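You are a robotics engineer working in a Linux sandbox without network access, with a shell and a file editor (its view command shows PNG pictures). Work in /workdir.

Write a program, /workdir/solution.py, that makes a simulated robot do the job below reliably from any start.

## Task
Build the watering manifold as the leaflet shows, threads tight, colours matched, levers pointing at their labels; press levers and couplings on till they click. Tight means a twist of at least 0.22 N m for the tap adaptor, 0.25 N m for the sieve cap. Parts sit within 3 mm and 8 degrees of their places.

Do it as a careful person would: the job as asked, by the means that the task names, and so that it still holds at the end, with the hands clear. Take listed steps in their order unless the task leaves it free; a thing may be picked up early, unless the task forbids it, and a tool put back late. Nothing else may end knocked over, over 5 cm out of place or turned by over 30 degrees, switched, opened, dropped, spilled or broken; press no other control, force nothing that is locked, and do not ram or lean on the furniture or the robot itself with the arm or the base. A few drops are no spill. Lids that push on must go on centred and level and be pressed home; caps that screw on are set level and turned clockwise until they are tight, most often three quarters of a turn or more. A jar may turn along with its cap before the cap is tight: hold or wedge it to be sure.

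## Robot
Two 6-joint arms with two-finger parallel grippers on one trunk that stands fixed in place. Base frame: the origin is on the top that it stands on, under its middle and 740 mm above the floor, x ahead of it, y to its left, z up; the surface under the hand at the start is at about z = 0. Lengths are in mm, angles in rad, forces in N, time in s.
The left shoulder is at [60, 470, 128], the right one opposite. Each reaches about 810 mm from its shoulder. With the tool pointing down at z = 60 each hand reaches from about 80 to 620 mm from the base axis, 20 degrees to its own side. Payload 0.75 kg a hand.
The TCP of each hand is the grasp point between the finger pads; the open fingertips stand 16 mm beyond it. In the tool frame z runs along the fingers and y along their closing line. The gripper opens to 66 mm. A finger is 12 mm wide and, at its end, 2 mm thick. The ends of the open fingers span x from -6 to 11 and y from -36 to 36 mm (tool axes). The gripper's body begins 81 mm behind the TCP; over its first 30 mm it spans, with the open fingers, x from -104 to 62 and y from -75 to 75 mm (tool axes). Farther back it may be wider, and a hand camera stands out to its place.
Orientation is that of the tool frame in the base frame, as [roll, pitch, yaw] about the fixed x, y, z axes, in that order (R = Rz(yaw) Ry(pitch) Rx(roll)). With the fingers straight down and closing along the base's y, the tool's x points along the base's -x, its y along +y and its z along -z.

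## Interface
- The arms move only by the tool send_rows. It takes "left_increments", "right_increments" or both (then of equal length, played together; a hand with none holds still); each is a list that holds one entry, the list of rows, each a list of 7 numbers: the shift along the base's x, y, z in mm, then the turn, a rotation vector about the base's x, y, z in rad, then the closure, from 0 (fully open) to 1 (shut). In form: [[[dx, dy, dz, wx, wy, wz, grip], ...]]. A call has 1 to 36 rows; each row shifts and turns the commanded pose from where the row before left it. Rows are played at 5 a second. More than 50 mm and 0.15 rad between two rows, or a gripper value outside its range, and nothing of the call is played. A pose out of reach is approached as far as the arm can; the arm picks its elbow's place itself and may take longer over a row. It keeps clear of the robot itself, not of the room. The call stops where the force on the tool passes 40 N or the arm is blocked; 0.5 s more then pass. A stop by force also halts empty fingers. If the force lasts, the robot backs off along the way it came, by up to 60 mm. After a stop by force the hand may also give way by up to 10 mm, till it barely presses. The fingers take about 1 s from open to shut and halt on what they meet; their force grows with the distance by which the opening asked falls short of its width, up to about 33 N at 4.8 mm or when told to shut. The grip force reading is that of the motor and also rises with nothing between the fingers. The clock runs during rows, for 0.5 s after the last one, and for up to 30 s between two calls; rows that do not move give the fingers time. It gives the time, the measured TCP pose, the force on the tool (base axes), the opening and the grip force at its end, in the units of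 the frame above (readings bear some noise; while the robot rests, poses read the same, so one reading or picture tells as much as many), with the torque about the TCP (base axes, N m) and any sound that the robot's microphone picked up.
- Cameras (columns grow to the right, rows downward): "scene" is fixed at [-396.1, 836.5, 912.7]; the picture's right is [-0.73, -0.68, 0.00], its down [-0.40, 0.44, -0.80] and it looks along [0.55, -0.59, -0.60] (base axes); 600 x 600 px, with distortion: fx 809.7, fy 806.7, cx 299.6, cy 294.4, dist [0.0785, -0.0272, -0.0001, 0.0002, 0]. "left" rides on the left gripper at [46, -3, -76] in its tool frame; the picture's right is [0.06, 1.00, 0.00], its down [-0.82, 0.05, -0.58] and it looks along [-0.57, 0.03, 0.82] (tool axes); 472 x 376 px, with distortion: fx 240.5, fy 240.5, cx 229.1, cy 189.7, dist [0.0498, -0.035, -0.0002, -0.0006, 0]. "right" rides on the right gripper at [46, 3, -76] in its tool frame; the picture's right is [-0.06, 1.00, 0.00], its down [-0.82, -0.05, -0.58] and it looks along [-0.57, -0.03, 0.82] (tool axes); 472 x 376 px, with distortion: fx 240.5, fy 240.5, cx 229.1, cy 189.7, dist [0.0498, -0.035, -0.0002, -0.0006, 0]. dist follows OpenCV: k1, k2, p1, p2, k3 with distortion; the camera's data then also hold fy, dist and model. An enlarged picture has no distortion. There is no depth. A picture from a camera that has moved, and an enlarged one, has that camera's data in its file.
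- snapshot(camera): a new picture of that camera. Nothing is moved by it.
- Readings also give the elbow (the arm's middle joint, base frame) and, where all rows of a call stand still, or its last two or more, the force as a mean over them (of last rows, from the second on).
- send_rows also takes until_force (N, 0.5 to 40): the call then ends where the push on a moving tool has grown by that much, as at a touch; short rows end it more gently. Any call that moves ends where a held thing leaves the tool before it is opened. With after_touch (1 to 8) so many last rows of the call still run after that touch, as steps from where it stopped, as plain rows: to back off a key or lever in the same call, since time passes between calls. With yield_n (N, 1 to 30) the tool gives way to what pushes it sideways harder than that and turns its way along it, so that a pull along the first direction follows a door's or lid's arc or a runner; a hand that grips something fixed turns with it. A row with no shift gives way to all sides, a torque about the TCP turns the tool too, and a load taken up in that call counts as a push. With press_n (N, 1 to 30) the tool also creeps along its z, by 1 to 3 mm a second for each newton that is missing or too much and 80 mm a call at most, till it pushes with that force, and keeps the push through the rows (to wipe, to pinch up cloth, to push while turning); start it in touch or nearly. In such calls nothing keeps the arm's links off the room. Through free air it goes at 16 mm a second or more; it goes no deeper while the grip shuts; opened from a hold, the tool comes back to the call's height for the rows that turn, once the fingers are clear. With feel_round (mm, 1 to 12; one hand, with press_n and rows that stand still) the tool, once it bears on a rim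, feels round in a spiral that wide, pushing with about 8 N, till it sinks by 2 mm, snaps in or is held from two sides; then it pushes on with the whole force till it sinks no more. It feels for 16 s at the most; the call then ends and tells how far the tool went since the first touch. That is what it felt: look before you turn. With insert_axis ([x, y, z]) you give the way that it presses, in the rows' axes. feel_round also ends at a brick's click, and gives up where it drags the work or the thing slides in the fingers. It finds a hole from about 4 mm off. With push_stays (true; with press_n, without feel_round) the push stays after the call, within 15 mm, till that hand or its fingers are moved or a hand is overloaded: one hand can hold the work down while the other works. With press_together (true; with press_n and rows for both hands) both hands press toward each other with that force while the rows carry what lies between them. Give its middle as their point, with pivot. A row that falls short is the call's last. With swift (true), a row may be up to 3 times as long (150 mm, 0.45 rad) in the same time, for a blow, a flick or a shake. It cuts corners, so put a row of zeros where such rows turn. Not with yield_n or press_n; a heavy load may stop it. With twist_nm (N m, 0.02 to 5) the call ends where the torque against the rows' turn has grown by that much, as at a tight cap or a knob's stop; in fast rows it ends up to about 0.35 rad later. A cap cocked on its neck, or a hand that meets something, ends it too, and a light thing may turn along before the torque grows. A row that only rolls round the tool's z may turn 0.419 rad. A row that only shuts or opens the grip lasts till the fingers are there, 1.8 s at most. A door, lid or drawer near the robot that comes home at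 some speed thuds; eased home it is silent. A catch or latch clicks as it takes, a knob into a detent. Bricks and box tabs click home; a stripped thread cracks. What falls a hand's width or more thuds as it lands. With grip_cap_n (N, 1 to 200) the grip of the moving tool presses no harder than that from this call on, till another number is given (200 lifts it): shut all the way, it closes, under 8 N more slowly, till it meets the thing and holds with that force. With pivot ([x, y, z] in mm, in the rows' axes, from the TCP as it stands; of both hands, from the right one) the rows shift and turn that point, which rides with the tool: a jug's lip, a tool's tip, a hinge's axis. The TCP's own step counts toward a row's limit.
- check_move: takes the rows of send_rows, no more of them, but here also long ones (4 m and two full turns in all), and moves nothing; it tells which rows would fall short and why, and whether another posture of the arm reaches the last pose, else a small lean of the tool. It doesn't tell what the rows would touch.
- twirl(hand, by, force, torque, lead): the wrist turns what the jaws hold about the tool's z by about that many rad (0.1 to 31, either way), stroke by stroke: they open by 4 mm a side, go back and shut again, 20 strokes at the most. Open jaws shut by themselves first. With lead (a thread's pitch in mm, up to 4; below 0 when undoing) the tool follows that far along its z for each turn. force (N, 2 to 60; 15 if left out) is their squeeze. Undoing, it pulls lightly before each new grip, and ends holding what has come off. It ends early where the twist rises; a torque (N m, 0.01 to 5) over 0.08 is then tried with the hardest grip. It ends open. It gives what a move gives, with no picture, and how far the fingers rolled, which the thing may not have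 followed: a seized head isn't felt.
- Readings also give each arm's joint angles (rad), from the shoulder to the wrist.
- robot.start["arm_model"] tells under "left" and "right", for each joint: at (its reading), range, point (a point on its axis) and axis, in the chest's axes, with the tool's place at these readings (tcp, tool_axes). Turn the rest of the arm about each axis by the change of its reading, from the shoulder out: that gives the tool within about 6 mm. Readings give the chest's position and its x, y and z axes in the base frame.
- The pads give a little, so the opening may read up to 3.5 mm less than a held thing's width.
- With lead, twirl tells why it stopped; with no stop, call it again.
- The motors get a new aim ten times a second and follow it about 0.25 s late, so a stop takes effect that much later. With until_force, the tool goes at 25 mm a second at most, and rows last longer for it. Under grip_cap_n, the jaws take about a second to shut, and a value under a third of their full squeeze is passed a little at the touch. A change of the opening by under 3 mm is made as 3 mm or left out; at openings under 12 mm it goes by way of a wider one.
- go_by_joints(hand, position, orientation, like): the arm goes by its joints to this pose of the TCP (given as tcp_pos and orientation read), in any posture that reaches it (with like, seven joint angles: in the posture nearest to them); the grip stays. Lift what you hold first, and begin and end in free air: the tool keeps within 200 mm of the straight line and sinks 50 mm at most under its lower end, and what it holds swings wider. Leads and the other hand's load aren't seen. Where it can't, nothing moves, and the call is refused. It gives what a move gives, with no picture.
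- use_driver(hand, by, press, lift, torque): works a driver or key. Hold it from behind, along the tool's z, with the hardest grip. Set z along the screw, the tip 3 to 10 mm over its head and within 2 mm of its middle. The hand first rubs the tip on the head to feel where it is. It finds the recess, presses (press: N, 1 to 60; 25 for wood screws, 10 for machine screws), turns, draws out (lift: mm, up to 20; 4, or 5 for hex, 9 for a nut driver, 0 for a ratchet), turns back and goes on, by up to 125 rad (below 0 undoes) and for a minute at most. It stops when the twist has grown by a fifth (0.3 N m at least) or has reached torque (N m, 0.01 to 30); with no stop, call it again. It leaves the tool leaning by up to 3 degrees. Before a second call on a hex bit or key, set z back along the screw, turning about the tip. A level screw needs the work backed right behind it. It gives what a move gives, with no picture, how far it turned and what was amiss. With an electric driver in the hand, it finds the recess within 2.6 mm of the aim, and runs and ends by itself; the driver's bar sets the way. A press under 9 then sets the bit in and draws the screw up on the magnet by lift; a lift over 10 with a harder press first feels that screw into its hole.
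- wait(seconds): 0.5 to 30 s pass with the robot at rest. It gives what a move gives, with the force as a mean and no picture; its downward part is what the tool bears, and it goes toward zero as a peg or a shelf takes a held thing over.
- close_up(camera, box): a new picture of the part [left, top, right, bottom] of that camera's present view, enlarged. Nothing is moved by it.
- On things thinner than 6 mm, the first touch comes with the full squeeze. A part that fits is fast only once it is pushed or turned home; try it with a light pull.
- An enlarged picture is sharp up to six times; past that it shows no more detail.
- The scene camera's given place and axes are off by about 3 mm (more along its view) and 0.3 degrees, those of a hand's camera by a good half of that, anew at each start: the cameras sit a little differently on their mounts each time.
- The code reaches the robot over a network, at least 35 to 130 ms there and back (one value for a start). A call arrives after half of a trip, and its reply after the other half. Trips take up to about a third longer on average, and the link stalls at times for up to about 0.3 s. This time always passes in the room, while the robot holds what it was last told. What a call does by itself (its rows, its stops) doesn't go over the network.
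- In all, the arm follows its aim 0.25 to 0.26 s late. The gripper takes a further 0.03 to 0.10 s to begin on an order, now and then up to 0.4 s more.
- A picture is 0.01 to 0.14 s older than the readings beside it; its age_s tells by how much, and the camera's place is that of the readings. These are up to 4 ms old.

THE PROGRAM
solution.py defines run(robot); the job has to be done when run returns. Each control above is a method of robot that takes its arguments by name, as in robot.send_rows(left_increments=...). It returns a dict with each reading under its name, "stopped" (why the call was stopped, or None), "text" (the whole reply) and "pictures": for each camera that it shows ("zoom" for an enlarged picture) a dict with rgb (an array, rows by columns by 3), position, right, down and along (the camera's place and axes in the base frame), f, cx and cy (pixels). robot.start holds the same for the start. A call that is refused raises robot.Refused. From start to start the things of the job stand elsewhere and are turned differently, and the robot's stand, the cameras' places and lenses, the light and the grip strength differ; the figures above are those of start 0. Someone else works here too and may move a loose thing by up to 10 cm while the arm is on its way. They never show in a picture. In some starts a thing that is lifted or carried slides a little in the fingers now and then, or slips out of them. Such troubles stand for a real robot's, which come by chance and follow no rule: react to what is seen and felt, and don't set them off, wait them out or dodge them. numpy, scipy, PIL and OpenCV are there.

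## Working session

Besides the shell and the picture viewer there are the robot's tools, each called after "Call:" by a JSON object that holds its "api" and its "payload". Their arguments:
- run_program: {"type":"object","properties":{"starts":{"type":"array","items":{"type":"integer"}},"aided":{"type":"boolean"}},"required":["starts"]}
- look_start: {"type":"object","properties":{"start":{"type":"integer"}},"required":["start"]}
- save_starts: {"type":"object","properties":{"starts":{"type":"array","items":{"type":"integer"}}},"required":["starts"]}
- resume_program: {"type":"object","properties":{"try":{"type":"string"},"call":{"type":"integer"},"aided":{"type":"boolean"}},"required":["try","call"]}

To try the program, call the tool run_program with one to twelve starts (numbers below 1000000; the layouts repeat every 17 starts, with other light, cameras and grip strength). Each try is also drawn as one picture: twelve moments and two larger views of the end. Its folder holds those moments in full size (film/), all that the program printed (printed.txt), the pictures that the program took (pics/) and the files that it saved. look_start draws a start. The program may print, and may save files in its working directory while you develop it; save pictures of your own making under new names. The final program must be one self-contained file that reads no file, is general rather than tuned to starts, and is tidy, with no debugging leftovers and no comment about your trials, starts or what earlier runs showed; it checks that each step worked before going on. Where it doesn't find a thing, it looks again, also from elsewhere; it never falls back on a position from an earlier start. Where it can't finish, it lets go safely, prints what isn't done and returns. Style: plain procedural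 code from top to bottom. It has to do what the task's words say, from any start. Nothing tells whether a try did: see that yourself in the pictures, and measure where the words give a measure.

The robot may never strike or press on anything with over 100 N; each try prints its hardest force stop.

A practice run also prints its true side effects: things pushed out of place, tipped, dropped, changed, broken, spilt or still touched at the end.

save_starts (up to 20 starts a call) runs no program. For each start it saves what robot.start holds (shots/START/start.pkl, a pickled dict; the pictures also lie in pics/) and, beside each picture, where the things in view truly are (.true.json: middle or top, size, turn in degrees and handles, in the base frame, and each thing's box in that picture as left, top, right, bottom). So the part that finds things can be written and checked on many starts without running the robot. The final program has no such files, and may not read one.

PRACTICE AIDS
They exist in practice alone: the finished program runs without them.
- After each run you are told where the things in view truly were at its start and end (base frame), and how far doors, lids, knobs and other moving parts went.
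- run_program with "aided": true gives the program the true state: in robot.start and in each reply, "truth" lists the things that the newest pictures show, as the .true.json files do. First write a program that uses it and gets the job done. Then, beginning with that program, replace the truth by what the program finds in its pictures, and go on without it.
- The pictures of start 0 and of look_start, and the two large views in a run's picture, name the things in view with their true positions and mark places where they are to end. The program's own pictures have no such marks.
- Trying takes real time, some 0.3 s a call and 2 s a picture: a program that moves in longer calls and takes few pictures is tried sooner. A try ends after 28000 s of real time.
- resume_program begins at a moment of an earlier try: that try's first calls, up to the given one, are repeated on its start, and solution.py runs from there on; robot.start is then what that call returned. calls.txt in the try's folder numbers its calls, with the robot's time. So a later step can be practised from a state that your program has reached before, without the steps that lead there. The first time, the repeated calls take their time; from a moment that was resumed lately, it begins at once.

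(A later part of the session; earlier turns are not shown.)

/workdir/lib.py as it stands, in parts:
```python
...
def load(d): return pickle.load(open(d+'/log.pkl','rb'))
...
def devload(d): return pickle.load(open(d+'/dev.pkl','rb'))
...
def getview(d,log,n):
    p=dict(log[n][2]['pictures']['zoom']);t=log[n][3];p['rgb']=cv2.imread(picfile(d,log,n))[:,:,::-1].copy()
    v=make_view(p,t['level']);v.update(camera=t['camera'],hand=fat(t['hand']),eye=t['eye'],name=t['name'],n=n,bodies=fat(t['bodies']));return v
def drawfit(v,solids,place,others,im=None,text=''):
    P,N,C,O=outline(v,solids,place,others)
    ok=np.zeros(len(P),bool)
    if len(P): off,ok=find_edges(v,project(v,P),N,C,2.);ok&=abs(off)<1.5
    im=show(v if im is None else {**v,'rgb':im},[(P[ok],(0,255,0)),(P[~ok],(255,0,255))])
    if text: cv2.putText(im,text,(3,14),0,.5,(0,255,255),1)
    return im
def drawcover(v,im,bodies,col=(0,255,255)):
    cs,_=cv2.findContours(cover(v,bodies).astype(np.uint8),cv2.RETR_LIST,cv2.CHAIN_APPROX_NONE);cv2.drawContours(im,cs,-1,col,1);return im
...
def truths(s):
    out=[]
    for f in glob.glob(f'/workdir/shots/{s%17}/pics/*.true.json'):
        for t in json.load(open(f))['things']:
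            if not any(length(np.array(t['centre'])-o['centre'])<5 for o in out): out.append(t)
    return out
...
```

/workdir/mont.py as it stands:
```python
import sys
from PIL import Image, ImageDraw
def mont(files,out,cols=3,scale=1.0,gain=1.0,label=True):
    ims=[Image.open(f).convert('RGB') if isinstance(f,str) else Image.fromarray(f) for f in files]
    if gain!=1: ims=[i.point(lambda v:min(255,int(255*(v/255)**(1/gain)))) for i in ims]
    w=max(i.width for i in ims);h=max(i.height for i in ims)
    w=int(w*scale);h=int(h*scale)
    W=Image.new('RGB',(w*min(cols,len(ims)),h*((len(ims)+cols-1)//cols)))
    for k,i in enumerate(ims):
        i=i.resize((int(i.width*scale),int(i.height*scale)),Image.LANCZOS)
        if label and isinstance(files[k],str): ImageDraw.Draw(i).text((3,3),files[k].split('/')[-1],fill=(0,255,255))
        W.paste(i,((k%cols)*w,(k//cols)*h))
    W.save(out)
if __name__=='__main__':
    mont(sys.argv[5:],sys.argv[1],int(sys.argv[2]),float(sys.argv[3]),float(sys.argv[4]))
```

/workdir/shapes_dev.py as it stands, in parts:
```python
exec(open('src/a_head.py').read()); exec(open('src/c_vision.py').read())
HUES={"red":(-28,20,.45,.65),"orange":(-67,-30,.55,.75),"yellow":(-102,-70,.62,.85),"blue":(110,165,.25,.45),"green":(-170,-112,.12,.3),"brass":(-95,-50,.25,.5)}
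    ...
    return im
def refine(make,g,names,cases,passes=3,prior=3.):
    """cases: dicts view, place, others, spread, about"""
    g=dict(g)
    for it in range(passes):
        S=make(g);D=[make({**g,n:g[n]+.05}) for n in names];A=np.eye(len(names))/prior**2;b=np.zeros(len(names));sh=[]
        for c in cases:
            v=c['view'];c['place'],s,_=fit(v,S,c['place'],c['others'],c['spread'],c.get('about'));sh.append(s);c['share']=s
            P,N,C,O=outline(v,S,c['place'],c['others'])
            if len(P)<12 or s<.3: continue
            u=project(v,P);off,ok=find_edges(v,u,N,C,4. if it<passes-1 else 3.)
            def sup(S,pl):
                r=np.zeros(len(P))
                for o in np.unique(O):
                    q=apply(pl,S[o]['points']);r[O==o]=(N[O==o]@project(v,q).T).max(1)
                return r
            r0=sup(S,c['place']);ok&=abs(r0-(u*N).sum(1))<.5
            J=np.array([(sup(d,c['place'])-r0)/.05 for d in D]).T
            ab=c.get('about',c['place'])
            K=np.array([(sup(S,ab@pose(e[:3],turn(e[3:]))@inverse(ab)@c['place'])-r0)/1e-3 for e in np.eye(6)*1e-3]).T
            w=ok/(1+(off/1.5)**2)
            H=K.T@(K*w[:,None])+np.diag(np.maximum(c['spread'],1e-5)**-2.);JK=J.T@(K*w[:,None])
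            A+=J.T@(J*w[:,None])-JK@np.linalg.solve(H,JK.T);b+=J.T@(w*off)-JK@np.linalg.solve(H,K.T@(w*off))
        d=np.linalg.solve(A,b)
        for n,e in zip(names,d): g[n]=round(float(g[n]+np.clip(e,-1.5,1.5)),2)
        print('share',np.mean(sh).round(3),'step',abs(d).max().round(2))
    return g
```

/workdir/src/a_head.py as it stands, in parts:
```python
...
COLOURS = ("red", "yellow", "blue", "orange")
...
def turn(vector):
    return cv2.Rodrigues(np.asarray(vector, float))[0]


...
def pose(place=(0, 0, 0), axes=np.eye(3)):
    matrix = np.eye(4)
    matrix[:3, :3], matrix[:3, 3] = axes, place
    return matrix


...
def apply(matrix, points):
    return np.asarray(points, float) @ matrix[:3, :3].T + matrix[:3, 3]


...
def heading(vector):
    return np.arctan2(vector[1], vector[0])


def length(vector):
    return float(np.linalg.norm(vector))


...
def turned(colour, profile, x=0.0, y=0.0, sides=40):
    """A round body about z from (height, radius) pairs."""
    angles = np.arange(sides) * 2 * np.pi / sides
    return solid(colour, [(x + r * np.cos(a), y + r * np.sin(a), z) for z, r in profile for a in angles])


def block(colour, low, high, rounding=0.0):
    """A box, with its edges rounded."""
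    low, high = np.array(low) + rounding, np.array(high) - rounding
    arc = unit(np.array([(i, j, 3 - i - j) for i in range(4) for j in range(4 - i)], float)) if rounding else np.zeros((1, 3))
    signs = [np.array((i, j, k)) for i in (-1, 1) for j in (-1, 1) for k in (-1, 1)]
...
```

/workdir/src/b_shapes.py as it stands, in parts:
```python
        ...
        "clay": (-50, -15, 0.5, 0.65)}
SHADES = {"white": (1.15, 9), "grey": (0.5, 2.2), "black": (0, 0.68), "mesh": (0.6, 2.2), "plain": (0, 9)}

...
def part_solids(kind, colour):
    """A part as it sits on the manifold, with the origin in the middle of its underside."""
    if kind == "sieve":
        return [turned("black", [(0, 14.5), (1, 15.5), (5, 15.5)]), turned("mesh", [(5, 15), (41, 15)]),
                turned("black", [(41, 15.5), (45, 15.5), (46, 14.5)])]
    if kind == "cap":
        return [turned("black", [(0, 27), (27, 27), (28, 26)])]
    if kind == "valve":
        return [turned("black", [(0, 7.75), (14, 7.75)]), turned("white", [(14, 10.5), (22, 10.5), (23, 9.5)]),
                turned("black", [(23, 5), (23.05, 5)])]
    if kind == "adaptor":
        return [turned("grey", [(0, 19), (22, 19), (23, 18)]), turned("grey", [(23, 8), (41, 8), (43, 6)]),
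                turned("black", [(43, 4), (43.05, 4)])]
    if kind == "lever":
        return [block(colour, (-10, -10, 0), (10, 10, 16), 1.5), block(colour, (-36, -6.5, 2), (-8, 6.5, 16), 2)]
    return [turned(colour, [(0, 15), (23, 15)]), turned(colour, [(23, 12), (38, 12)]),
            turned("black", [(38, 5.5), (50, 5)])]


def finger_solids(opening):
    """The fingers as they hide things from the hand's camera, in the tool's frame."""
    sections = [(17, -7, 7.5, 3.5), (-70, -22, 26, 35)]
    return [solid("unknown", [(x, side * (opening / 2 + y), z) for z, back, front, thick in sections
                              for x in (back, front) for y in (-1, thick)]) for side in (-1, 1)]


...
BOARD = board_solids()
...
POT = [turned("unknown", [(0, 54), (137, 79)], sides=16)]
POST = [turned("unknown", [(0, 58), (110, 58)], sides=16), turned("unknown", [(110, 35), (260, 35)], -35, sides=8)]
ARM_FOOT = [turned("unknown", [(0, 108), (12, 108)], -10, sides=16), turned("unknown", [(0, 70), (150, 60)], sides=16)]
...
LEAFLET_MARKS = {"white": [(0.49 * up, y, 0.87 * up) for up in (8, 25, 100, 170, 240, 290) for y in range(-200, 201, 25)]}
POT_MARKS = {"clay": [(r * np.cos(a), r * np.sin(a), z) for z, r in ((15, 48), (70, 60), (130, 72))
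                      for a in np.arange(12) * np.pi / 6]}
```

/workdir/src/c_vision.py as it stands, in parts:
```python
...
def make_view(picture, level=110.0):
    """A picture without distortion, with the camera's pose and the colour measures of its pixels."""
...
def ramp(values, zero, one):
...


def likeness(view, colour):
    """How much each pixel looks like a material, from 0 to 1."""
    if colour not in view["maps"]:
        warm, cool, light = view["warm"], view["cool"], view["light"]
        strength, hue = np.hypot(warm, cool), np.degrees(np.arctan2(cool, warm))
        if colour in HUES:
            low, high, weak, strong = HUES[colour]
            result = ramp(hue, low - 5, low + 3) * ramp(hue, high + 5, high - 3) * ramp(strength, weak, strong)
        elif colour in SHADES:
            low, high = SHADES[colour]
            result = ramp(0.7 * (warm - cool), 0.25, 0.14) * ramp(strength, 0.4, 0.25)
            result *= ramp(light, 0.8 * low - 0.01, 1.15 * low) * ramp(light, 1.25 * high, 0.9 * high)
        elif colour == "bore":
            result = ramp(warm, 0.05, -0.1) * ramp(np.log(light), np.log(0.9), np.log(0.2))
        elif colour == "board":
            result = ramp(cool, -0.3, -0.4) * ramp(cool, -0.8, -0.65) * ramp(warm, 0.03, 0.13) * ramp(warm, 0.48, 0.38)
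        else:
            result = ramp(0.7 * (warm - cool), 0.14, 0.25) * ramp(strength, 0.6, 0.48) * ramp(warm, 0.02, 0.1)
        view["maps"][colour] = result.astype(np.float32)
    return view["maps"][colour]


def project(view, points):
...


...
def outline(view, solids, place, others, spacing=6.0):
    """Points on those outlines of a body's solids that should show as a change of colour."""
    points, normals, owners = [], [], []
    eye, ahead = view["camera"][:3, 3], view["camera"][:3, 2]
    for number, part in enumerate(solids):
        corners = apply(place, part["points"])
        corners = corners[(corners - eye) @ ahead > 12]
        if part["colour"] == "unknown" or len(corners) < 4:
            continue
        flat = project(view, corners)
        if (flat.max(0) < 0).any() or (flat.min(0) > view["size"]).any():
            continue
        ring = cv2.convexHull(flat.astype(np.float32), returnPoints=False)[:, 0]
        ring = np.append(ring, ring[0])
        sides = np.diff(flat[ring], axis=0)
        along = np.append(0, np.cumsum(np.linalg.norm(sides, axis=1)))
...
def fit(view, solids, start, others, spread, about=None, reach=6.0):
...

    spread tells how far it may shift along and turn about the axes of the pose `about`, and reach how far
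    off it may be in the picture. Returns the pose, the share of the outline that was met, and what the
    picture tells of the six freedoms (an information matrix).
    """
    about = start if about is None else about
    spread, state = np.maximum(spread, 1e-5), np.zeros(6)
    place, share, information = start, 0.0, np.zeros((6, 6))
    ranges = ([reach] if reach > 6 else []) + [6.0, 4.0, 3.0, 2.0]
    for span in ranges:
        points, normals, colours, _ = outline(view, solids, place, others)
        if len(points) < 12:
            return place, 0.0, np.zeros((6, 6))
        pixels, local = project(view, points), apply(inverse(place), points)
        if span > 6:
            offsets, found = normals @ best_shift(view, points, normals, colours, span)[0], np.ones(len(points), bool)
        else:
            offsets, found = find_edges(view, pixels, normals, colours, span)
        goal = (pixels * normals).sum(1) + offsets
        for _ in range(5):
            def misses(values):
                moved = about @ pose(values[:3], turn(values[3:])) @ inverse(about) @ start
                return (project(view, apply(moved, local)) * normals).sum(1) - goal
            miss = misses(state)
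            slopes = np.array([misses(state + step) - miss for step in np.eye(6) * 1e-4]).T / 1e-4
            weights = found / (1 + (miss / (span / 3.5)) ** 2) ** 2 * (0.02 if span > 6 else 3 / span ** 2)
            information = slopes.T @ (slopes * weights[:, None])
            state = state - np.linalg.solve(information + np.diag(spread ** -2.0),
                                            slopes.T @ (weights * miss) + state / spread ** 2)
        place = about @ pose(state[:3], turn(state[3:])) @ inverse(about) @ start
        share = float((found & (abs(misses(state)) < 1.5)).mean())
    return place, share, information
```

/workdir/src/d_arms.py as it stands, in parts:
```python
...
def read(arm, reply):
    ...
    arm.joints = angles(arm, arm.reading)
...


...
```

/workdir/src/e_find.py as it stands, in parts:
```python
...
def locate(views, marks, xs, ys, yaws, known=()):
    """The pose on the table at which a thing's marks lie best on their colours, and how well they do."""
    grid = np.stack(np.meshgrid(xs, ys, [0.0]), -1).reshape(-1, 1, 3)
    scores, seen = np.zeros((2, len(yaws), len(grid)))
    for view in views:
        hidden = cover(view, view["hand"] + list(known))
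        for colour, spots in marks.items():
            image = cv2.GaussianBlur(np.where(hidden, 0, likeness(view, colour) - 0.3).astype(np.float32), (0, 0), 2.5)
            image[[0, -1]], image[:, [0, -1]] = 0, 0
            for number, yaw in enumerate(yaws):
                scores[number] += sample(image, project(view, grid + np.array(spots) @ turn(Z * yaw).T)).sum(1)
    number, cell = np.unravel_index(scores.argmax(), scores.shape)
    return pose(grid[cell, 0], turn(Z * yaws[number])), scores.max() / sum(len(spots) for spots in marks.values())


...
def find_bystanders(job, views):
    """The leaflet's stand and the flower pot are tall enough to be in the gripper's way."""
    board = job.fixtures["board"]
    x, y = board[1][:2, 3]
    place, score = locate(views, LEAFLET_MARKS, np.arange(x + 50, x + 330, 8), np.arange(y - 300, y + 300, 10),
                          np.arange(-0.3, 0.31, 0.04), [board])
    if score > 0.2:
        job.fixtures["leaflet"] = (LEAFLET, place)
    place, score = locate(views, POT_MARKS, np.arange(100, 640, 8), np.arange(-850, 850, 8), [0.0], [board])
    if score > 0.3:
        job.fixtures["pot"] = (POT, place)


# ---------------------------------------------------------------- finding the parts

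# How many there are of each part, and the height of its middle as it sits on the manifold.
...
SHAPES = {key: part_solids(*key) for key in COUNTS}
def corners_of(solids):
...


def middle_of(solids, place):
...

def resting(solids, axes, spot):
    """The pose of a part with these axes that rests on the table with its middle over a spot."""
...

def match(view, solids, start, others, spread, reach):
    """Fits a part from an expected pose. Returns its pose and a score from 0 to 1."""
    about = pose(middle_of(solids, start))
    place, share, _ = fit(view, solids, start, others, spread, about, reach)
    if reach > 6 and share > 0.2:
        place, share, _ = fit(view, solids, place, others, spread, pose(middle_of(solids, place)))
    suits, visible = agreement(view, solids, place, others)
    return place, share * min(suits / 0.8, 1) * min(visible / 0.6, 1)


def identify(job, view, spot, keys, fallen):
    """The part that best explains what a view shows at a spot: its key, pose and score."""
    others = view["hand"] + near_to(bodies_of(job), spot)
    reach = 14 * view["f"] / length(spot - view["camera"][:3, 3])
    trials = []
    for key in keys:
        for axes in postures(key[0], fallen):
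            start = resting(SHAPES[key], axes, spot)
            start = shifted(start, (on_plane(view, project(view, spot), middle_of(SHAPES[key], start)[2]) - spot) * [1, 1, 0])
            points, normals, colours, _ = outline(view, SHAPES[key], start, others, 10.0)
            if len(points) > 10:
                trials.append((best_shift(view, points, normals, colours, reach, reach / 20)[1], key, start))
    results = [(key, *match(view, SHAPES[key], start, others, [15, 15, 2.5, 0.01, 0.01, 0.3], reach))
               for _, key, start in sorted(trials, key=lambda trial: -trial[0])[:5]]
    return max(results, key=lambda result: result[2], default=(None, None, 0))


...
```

View /workdir/v/m1.png

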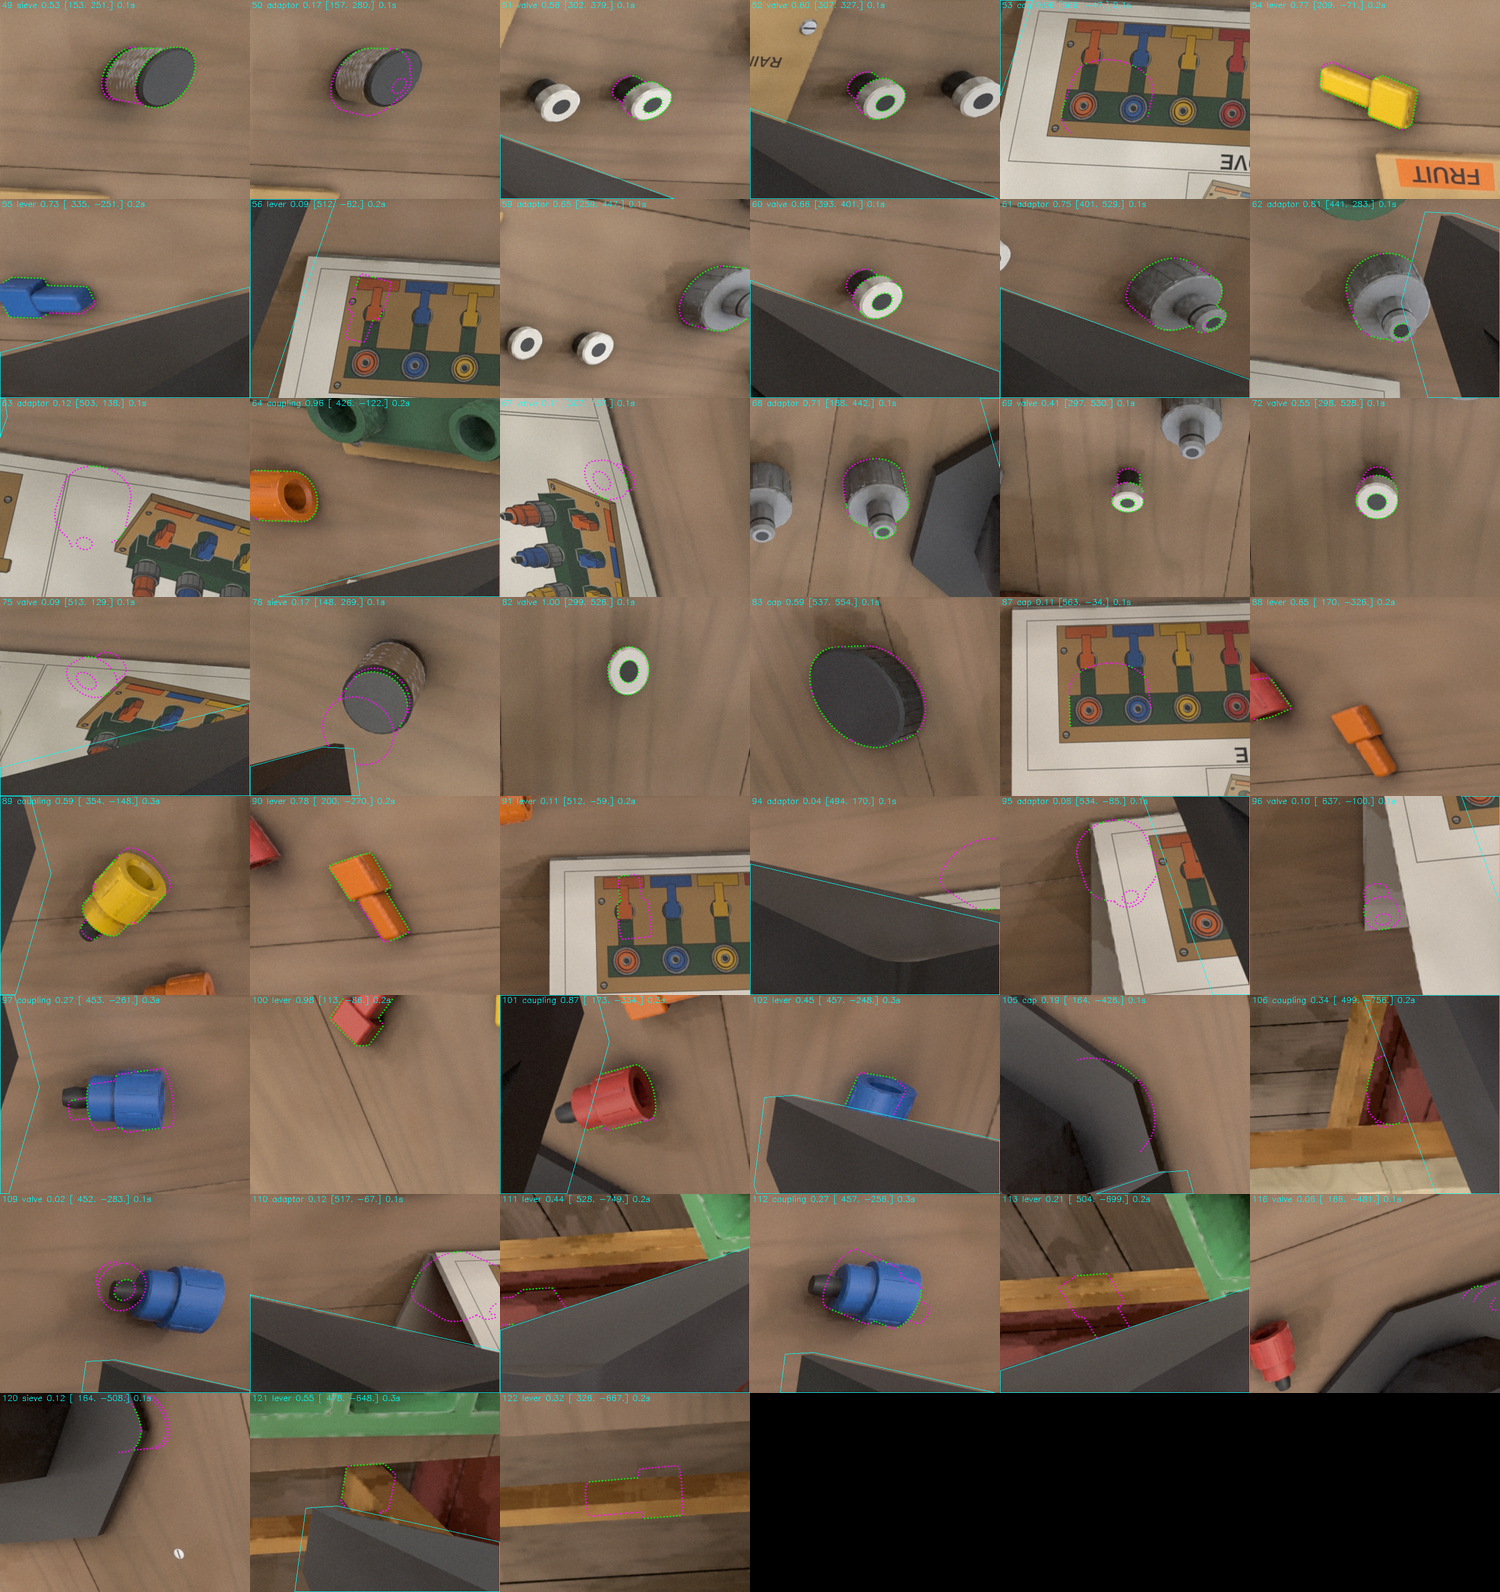

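```bash
cd /workdir && export OMP_NUM_THREADS=1 OPENBLAS_NUM_THREADS=1 && python3 - <<'E'
s=open('src/c_vision.py').read()
s=s.replace('''    ranges = ([reach] if reach > 6 else []) + [6.0, 4.0, 3.0, 2.0]
    for span in ranges:
''','''    for span in [reach] * (reach > 6) + [wide for wide in (14.0, 9.0) if wide < reach] + [6.0, 4.0, 3.0, 2.0]:
        whole = span == reach > 6
''').replace("        if span > 6:\n            offsets","        if whole:\n            offsets").replace("(0.02 if span > 6 else 3 / span ** 2)","3 / min(span, 12) ** 2")
s=s.replace('''if part["colour"] == "unknown" or len(corners) < 4:''','''if part["colour"] in ("unknown", "mesh") or len(corners) < 4:''')
s=s.replace('''        elif colour == "bore":''','''        elif colour == "mesh":
            result = ramp(light, 0.35, 0.55) * ramp(strength, 0.55, 0.4)
        elif colour == "bore":''')
open('src/c_vision.py','w').write(s)
s=open('src/b_shapes.py').read()
s=s.replace(' "mesh": (0.6, 2.2),','')
open('src/b_shapes.py','w').write(s)
s=open('shapes_dev.py').read()
open('lib.py','a').write(s[s.index('def refine'):])
E
cat > t.py <<'E'
from lib import *
d='runs/009_start6';log=load(d)
ims=[]
for n,c in ((49,(280,150)),(60,(250,180)),(68,(230,170)),(83,(220,170)),(54,(240,180)),(90,(230,180)),(97,(230,185)),(89,(230,185))):
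    v=getview(d,log,n);im=v['rgb'].astype(np.uint8)[c[1]-120:c[1]+120,c[0]-125:c[0]+125]
    ims.append(cv2.resize(im,None,fx=1.5,fy=1.5,interpolation=cv2.INTER_CUBIC))
mont(ims,'v/m1.png',4,1,1.5)
E
python3 t.py
```

```text
(no output)
```

View /workdir/v/m1.png

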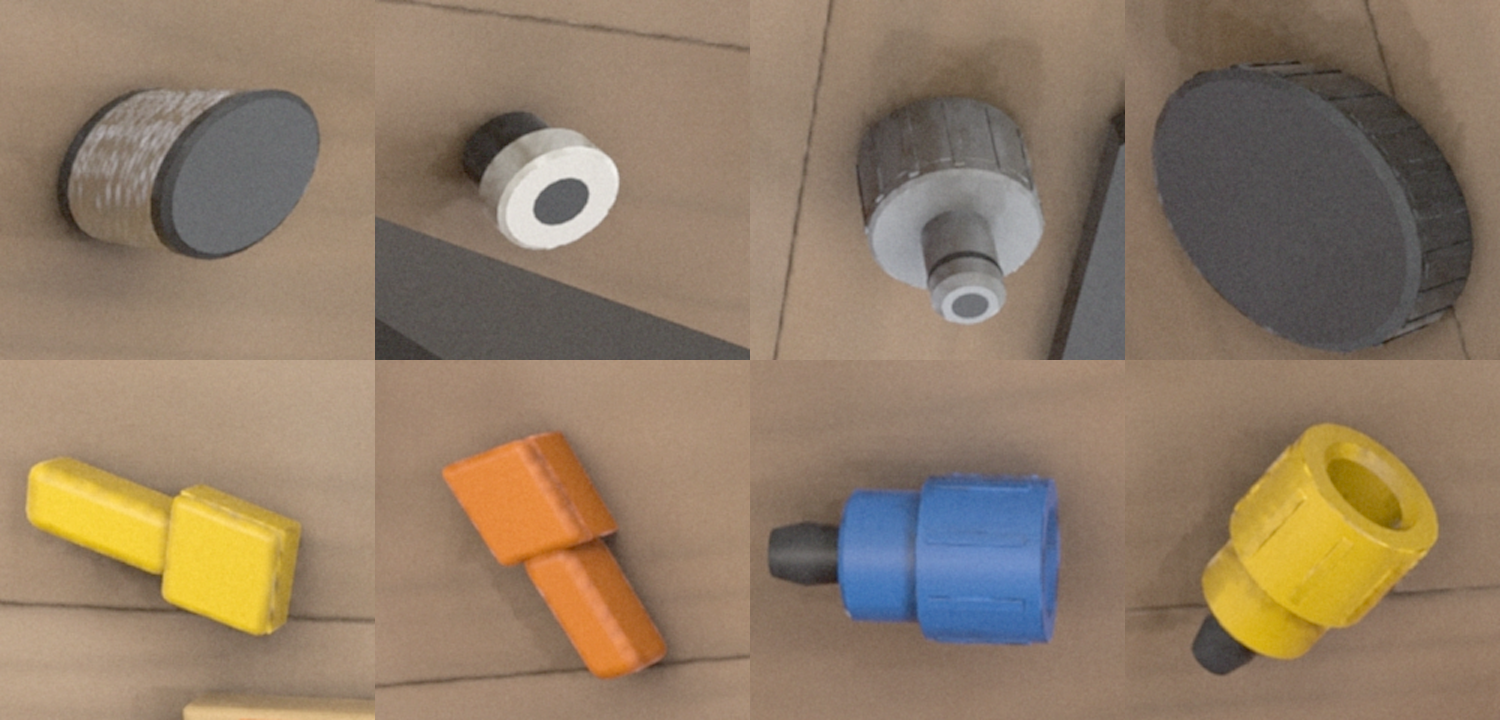

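```bash
cd /workdir && export OMP_NUM_THREADS=1 OPENBLAS_NUM_THREADS=1 && cat > t.py <<'E'
from lib import *
ims=[]
for d,ns in (('runs/009_start6',(49,60,68,83,61)),('runs/009_start4',None)):
    log=load(d)
    if ns is None: ns=[x[1] for x in devload(d)['notes'] if x[3][0] and x[3][0][1]=='plain' and x[3][2]>.3][:5]
    for n in ns:
        v=getview(d,log,n);t=.7*(v['warm']-v['cool'])
        a=cv2.applyColorMap(np.clip((t+.1)/.6*255,0,255).astype(np.uint8),cv2.COLORMAP_TURBO)[:,:,::-1]
        b=cv2.applyColorMap(np.clip(v['light']/2*255,0,255).astype(np.uint8),cv2.COLORMAP_TURBO)[:,:,::-1]
        bar=cv2.applyColorMap(np.linspace(0,255,300).astype(np.uint8)[None].repeat(10,0),cv2.COLORMAP_TURBO)[:,:,::-1].copy();bar[:,::50]=255
        c=lambda i:i[70:290,90:390]
        ims.append(np.vstack([c(v['rgb'].astype(np.uint8)),c(a),c(b),bar]))
mont(ims,'v/m1.png',5,1,1)
E
python3 t.py
```

```text
(no output)
```

View /workdir/v/m1.png

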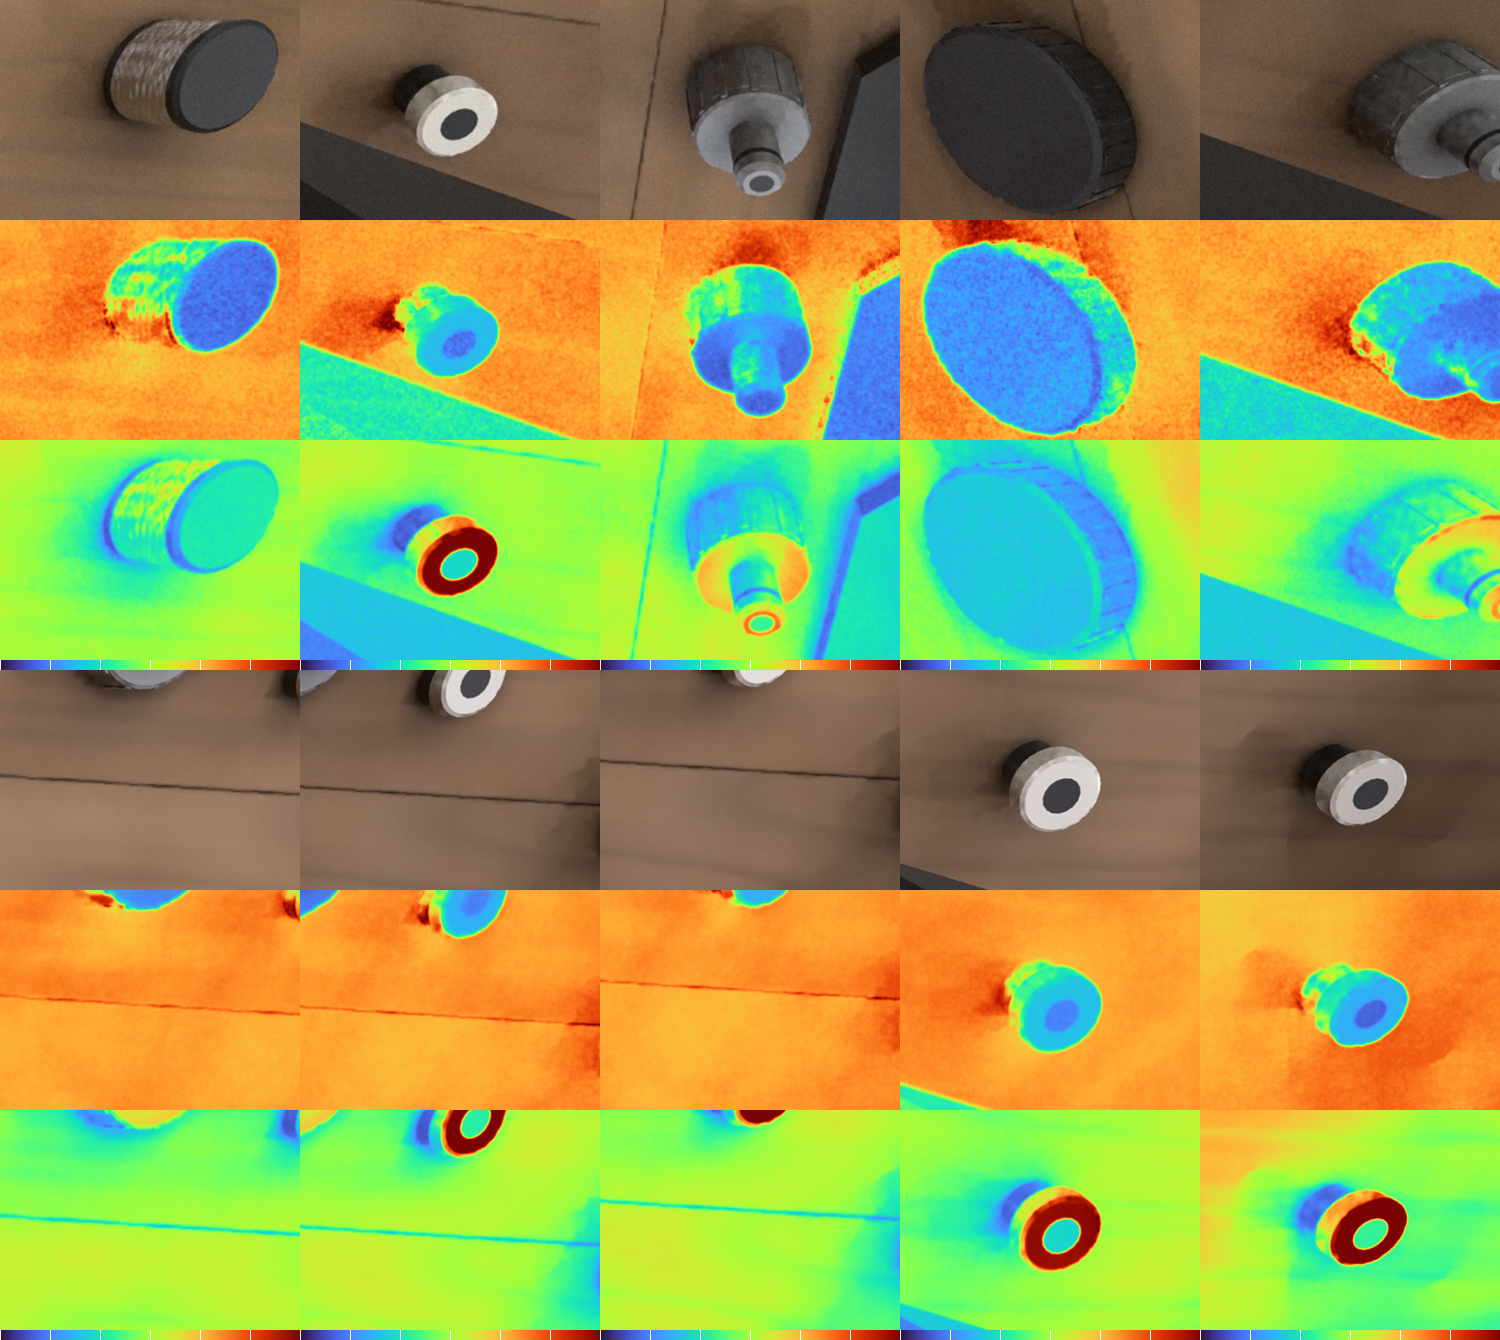

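```bash
cd /workdir && export OMP_NUM_THREADS=1 OPENBLAS_NUM_THREADS=1 && python3 - <<'E'
s=open('src/c_vision.py').read()
s=s.replace('''            result = ramp(0.7 * (warm - cool), 0.25, 0.14) * ramp(strength, 0.4, 0.25)
            result *= ramp(light, 0.8 * low - 0.01, 1.15 * low) * ramp(light, 1.25 * high, 0.9 * high)
''','''            result = np.maximum(ramp(0.7 * (warm - cool), 0.28, 0.17) * ramp(strength, 0.42, 0.28),
                                ramp(light, 0.36, 0.24) * ramp(strength, 0.7, 0.5))
            result *= ramp(light, 0.8 * low - 0.01, 1.15 * low) * ramp(light, 1.25 * high, 0.9 * high)
''')
open('src/c_vision.py','w').write(s)
s=open('src/b_shapes.py').read()
s=s.replace('"white": (1.15, 9), "grey": (0.5, 2.2), "black": (0, 0.68),','"white": (0.95, 9), "grey": (0.3, 2.2), "black": (0, 0.8),')
open('src/b_shapes.py','w').write(s)
E
cat > r1.py <<'E'
from lib import *
import sys
def mk(kind,c,g):
    if kind=='sieve': return [turned("black",[(0,g['r']-1),(1,g['r']),(g['z1'],g['r'])]),turned("mesh",[(g['z1'],g['r']-.7),(g['z2'],g['r']-.7)]),turned("black",[(g['z2'],g['r']),(g['h']-g['c'],g['r']),(g['h'],g['r']-g['c'])])]
    if kind=='cap': return [turned("black",[(0,g['r']),(g['h']-g['c'],g['r']),(g['h'],g['r']-g['c'])])]
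    if kind=='valve': return [turned("black",[(0,g['rs']-.8),(.8,g['rs']),(g['z1'],g['rs'])]),turned("white",[(g['z1'],g['r']),(g['h']-g['c'],g['r']),(g['h'],g['r']-g['c'])]),turned("black",[(g['h'],g['rd']),(g['h']+g['dh'],g['rd'])])]
    if kind=='adaptor': return [turned("grey",[(0,g['r']),(g['z1']-g['c'],g['r']),(g['z1'],g['r']-g['c'])]),turned("grey",[(g['z1'],g['rn']),(g['h']-g['c2'],g['rn']),(g['h'],g['rn']-g['c2'])]),turned("black",[(g['h'],g['rd']),(g['h']+.1,g['rd'])])]
    if kind=='lever': return [block(c,(-g['a'],-g['a'],0),(g['a'],g['a'],g['h']),g['c']),block(c,(-g['l'],-g['w'],g['z0']),(-8,g['w'],g['z1']),g['c2'])]
    return [turned(c,[(0,g['r']-g['c']),(g['c'],g['r']),(g['z1']-g['c'],g['r']),(g['z1'],g['r']-g['c'])]),turned(c,[(g['z1'],g['r2']),(g['z2']-g['c2'],g['r2']),(g['z2'],g['r2']-g['c2'])]),turned("black",[(g['z2'],g['rn']),(g['z3'],g['rn']+.3),(g['h'],g['rt'])])]
G=dict(sieve=dict(r=15.5,z1=4,z2=42,h=46,c=1),cap=dict(r=27,h=28,c=1.5),valve=dict(rs=7.75,z1=14,r=10.5,h=23,c=1,rd=5,dh=.2),adaptor=dict(r=18.7,z1=23,c=1,rn=7.7,h=43,c2=2,rd=3.8),
 lever=dict(a=10,h=16,c=1.2,l=36,w=6,z0=4,z1=15,c2=2),coupling=dict(r=14.6,c=.6,z1=24,r2=11.5,z2=38,c2=1.3,rn=5.2,z3=44,h=50,rt=4))
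if os.path.exists('gp.pkl'): G=pickle.load(open('gp.pkl','rb'))
cases={k:[] for k in G}
for d in sys.argv[1:]:
    log=load(d)
    for k,n,spot,(key,pl,sc),t in [x for x in devload(d)['notes'] if x[0]=='identify']:
        if key and sc>.5:
            v=getview(d,log,n);u=project(v,apply(pl,corners_of(SHAPES[key])))
            if (u<0).any() or (u>v['size']).any(): continue
            cases[key[0]].append(dict(view=v,place=pl,others=v['hand'],spread=[5,5,2,.005,.005,.1],about=pose(middle_of(SHAPES[key],pl)),c=key[1]))
d='runs/006_start6';log=load(d);T=truths(6)+[dict(name='cap',centre=[546,553,14],yaw=0)]
for n in range(15,31):
    p=dict(log[n][2]['pictures']['zoom']);p['rgb']=cv2.imread(f'{d}/p{n:04d}.png')[:,:,::-1].copy();v=make_view(p)
    t=min(T,key=lambda t:length(project(v,np.array(t['centre']))-300));kind=t['name'].split()[-1];c=t['name'].split()[0];c=c if c in COLOURS else 'plain'
    ax=turn(Z*np.radians(t['yaw']+(90 if kind=='lever' else 0)))@(turn(Y*np.pi/2) if kind=='coupling' else np.eye(3))
    S=mk(kind,c,G[kind]);pl,sc=match(v,S,resting(S,ax,np.array(t['centre'])),[],[15,15,2,.005,.005,.1],45)
    if sc>.55: cases[kind].append(dict(view=v,place=pl,others=[],spread=[5,5,2,.005,.005,.1],about=pose(middle_of(S,pl)),c=c))
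ims=[]
for kind,cs in cases.items():
    for c in cs:
        if c['c']!='plain': c['view']['maps']['blue']=likeness(c['view'],c['c'])
    f=lambda g:mk(kind,'blue',g)
    print(kind,len(cs));G[kind]=refine(f,G[kind],[k for k in G[kind] if k not in('dh',)],cs,4,1.);print(G[kind],[round(c['share'],2) for c in cs])
    for c in (cs[:3]+cs[-2:]+cs*3)[:5]:
        im=drawfit(c['view'],f(G[kind]),c['place'],c['others']);u=np.clip(project(c['view'],c['about'][:3,3]).astype(int),120,c['view']['size']-120);ims.append(im[u[1]-120:u[1]+120,u[0]-120:u[0]+120])
mont(ims,'v/m1.png',6,1.05,1.3);pickle.dump(G,open('gp.pkl','wb'))
E
python3 r1.py runs/009_start6 runs/009_start4
```

```text
sieve 3
share 0.787 step 1.06
share 0.95 step 0.24
share 0.962 step 0.08
share 0.958 step 0.04
{'r': 15.44, 'z1': 4.0, 'z2': 40.74, 'h': 46.57, 'c': 1.73} [0.94, 0.98, 0.96]
cap 2
share 0.712 step 0.86
share 0.914 step 0.19
share 0.923 step 0.03
share 0.932 step 0.01
{'r': 27.26, 'h': 26.91, 'c': 2.52} [0.94, 0.92]
valve 13
share 0.923 step 0.2
share 0.937 step 0.01
share 0.938 step 0.0
share 0.937 step 0.01
{'rs': 7.81, 'z1': 14.1, 'r': 10.44, 'h': 23.02, 'c': 0.92, 'rd': 4.8, 'dh': 0.2} [0.92, 0.92, 0.94, 0.86, 0.98, 0.91, 0.97, 0.96, 0.76, 1.0, 0.98, 1.0, 0.99]
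adaptor 6
share 0.86 step 0.13
share 0.873 step 0.05
share 0.879 step 0.05
share 0.872 step 0.07
{'r': 18.73, 'z1': 22.92, 'c': 0.73, 'rn': 7.69, 'h': 43.12, 'c2': 2.11, 'rd': 3.79} [0.89, 0.88, 0.81, 0.95, 0.89, 0.8]
lever 9
share 0.769 step 1.65
share 0.81 step 1.49
share 0.928 step 0.3
share 0.933 step 0.1
{'a': 9.98, 'h': 15.99, 'c': 1.33, 'l': 35.93, 'w': 6.0, 'z0': 0.66, 'z1': 16.47, 'c2': 2.98} [1.0, 0.99, 0.53, 0.97, 0.93, 1.0, 1.0, 1.0, 0.97]
coupling 9
share 0.64 step 0.93
share 0.811 step 0.98
share 0.918 step 0.46
share 0.928 step 0.33
{'r': 15.11, 'c': 0.61, 'z1': 22.08, 'r2': 11.99, 'z2': 36.09, 'c2': 1.19, 'rn': 5.27, 'z3': 45.11, 'h': 50.05, 'rt': 4.28} [0.99, 0.94, 0.89, 0.9, 0.92, 0.96, 0.8, 0.94, 1.0]
```

View /workdir/v/m1.png

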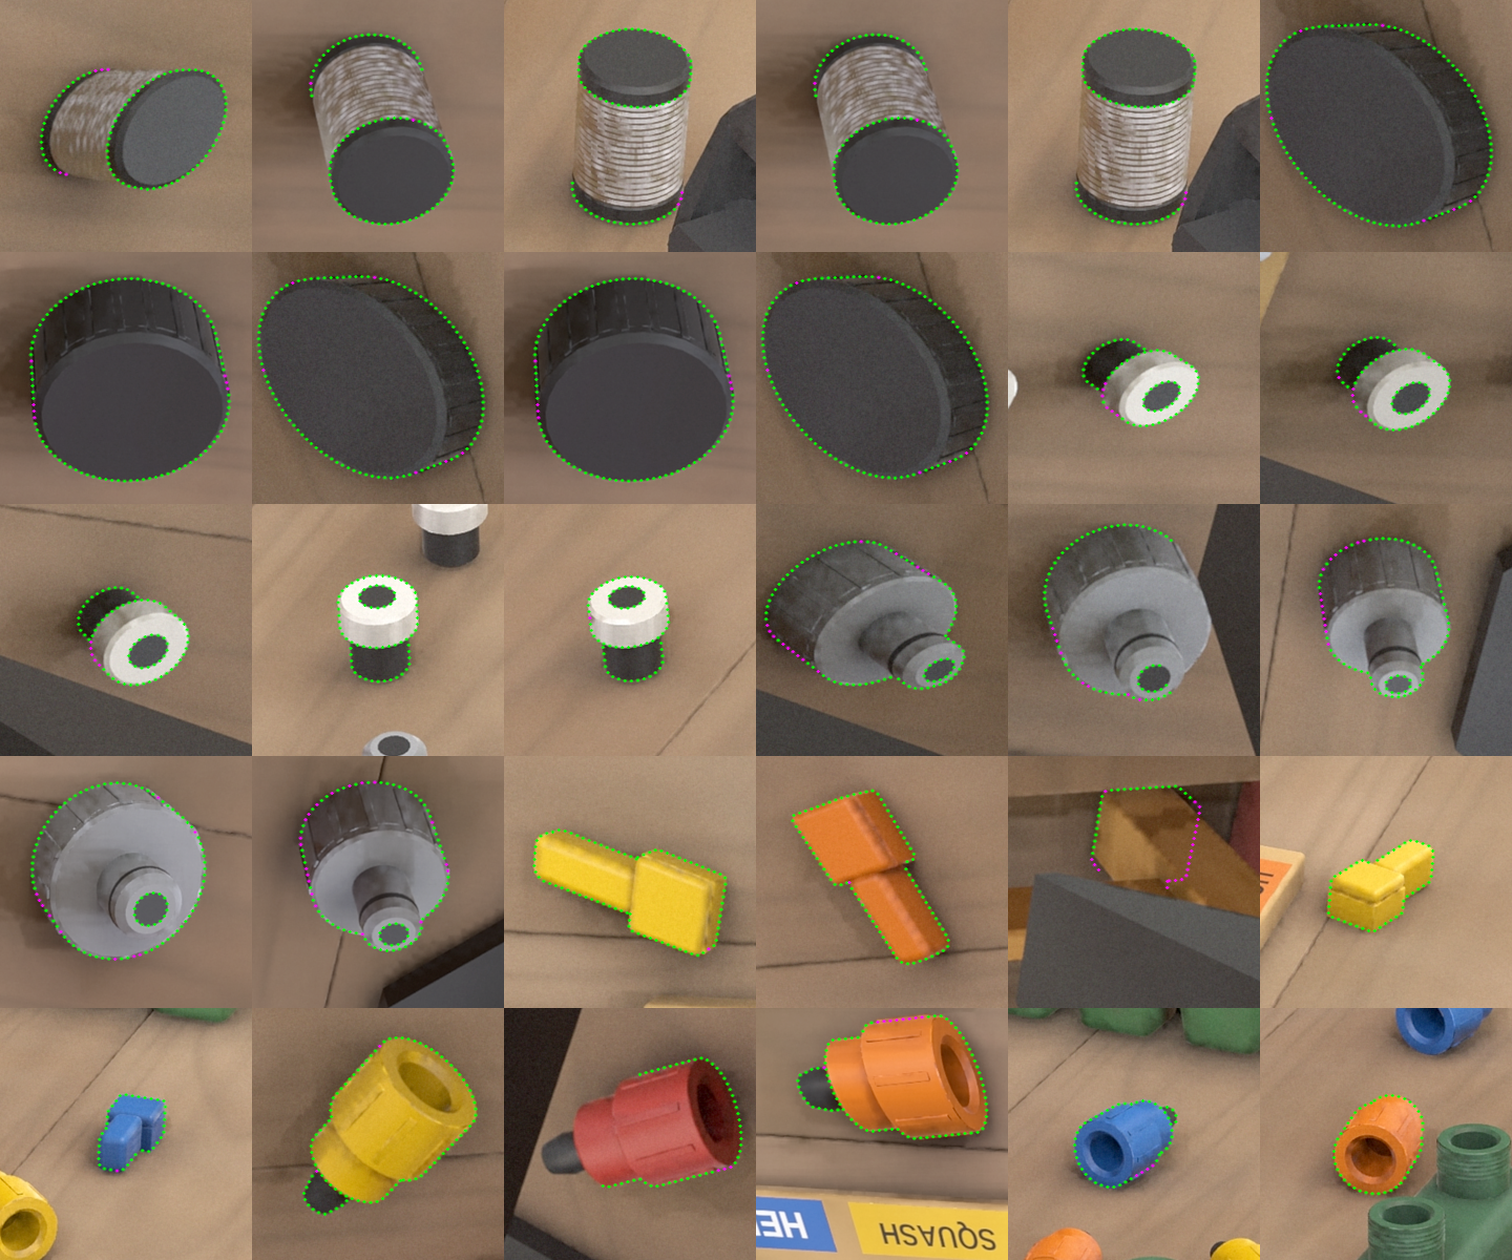

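```bash
cd /workdir && export OMP_NUM_THREADS=1 OPENBLAS_NUM_THREADS=1 && python3 - <<'E'
s=open('src/b_shapes.py').read()
a=s.index('    if kind == "sieve":');b=s.index('def finger_solids')
s=s[:a]+'''    if kind == "sieve":
        return [turned("black", [(0, 14.3), (1.2, 15.5), (5.3, 15.5)]), turned("mesh", [(5.3, 14.8), (40.7, 14.8)]),
                turned("black", [(40.7, 15.5), (44.8, 15.5), (46.2, 14.1)])]
    if kind == "cap":
        return [turned("black", [(0, 27.2), (24.3, 27.2), (26.7, 24.8)])]
    if kind == "valve":
        return [turned("black", [(0, 7), (0.8, 7.8), (14, 7.8)]), turned("white", [(14, 10.45), (22.1, 10.45), (23, 9.55)]),
                turned("black", [(23, 4.8), (23.2, 4.8)])]
    if kind == "adaptor":
        return [turned("grey", [(0, 18.75), (22.2, 18.75), (23, 18)]), turned("grey", [(23, 7.7), (41, 7.7), (43.1, 5.6)]),
                turned("black", [(43.1, 3.8), (43.2, 3.8)])]
    if kind == "lever":
        return [block(colour, (-10, -10, 0), (10, 10, 16), 1.3), block(colour, (-36, -6, 0.3), (-8, 6, 16.2), 3)]
    return [turned(colour, [(0, 14.5), (0.6, 15.1), (21.5, 15.1), (22.1, 14.5)]),
            turned(colour, [(22.1, 12), (34.9, 12), (36.1, 10.8)]), turned("black", [(36.1, 5.3), (45, 5.55), (50, 4.3)])]


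'''+s[b:]
s=s.replace('POST = [','TRAY = [block("unknown", (-170, -115, 0), (170, 115, 55))]\nPOST = [')
s=s.replace('POT_MARKS =','TRAY_MARKS = {"green": [(x, y, 50) for x in range(-160, 161, 40) for y in range(-105, 106, 35)]}\nPOT_MARKS =')
open('src/b_shapes.py','w').write(s)
s=open('src/e_find.py').read()
s=s.replace('''        job.fixtures["pot"] = (POT, place)
''','''        job.fixtures["pot"] = (POT, place)
    place, score = locate(views, TRAY_MARKS, np.arange(100, 700, 12), np.arange(-900, 900, 12), [-0.15, 0.0, 0.15], [board])
    if score > 0.3:
        job.fixtures["tray"] = (TRAY, place)
''')
s=s.replace("    scores, seen = np.zeros((2, len(yaws), len(grid)))","    scores = np.zeros((len(yaws), len(grid)))")
s=s.replace("min(visible / 0.6, 1)","min(visible / plain, 1)").replace("def match(view, solids, start, others, spread, reach):","def match(view, solids, start, others, spread, reach, plain=0.85):")
s=s.replace('''            if len(points) > 10:''','''            if len(points) > 15:''')
open('src/e_find.py','w').write(s)
E
cat > t.py <<'E'
from lib import *
ims=[]
for d in ('runs/009_start6','runs/009_start4'):
    log=load(d);D=devload(d)
    full=[n for n,e in enumerate(log) if e[0]=='close_up' and e[1]['box'][:2]==[0,0] and e[1]['box'][2]>=472]
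    cal=[getview(d,log,n) for n in full[:22]];sc=[v for v in (getview(d,log,n) for n in full) if v['name']=='scene'];sv=[getview(d,log,n) for n in full if n>sc[0]['n']]
    for nm,views in (('cal',cal[2:10]),('cal+scene',cal[2:10]+sc),('surv',sv+sc)):
        job=SimpleNamespace(fixtures={'board':(BOARD,D['job']['fixtures']['board'])})
        import time;t=time.time();find_bystanders(job,views)
        print(nm,{k:(v[1][:2,3],round(heading(v[1][:3,0]),2)) for k,v in job.fixtures.items()},time.time()-t)
    for v in (sc[0],cal[0],sv[3]): 
        im=v['rgb'].astype(np.uint8)
        for b in job.fixtures.values(): drawcover(v,im,[b])
        drawcover(v,im,[b for b in v['bodies'] if b[0][0]['colour']=='unknown' and len(b[0])==2]+v['hand'],(255,0,0))
        ims.append(im)
mont(ims,'v/m1.png',3,.85,1.2)
E
python3 t.py
```

```text
cal {'board': (array([353.603,  60.687]), np.float64(0.01)), 'leaflet': (array([491.603, 110.687]), np.float64(-0.02)), 'pot': (array([380., 726.]), np.float64(0.0)), 'tray': (array([ 484., -432.]), np.float64(-0.15))} 2.30835223197937
cal+scene {'board': (array([353.603,  60.687]), np.float64(0.01)), 'leaflet': (array([491.603, 110.687]), np.float64(-0.06)), 'pot': (array([388., 726.]), np.float64(0.0)), 'tray': (array([ 484., -456.]), np.float64(-0.15))} 2.164329767227173
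surv {'board': (array([353.603,  60.687]), np.float64(0.01)), 'leaflet': (array([491.603, 110.687]), np.float64(-0.06)), 'pot': (array([388., 726.]), np.float64(0.0)), 'tray': (array([ 496., -504.]), np.float64(0.0))} 3.380223035812378
cal {'board': (array([ 311.204, -142.689]), np.float64(0.01)), 'leaflet': (array([ 385.204, -122.689]), np.float64(-0.06)), 'pot': (array([348., 526.]), np.float64(0.0)), 'tray': (array([ 436., -636.]), np.float64(-0.15))} 1.7406527996063232
cal+scene {'board': (array([ 311.204, -142.689]), np.float64(0.01)), 'leaflet': (array([ 393.204, -102.689]), np.float64(-0.1)), 'pot': (array([348., 534.]), np.float64(0.0)), 'tray': (array([ 436., -684.]), np.float64(-0.15))} 1.9407413005828857
surv {'board': (array([ 311.204, -142.689]), np.float64(0.01)), 'leaflet': (array([ 393.204, -102.689]), np.float64(-0.06)), 'pot': (array([348., 526.]), np.float64(0.0)), 'tray': (array([ 448., -708.]), np.float64(-0.15))} 3.328672170639038
```

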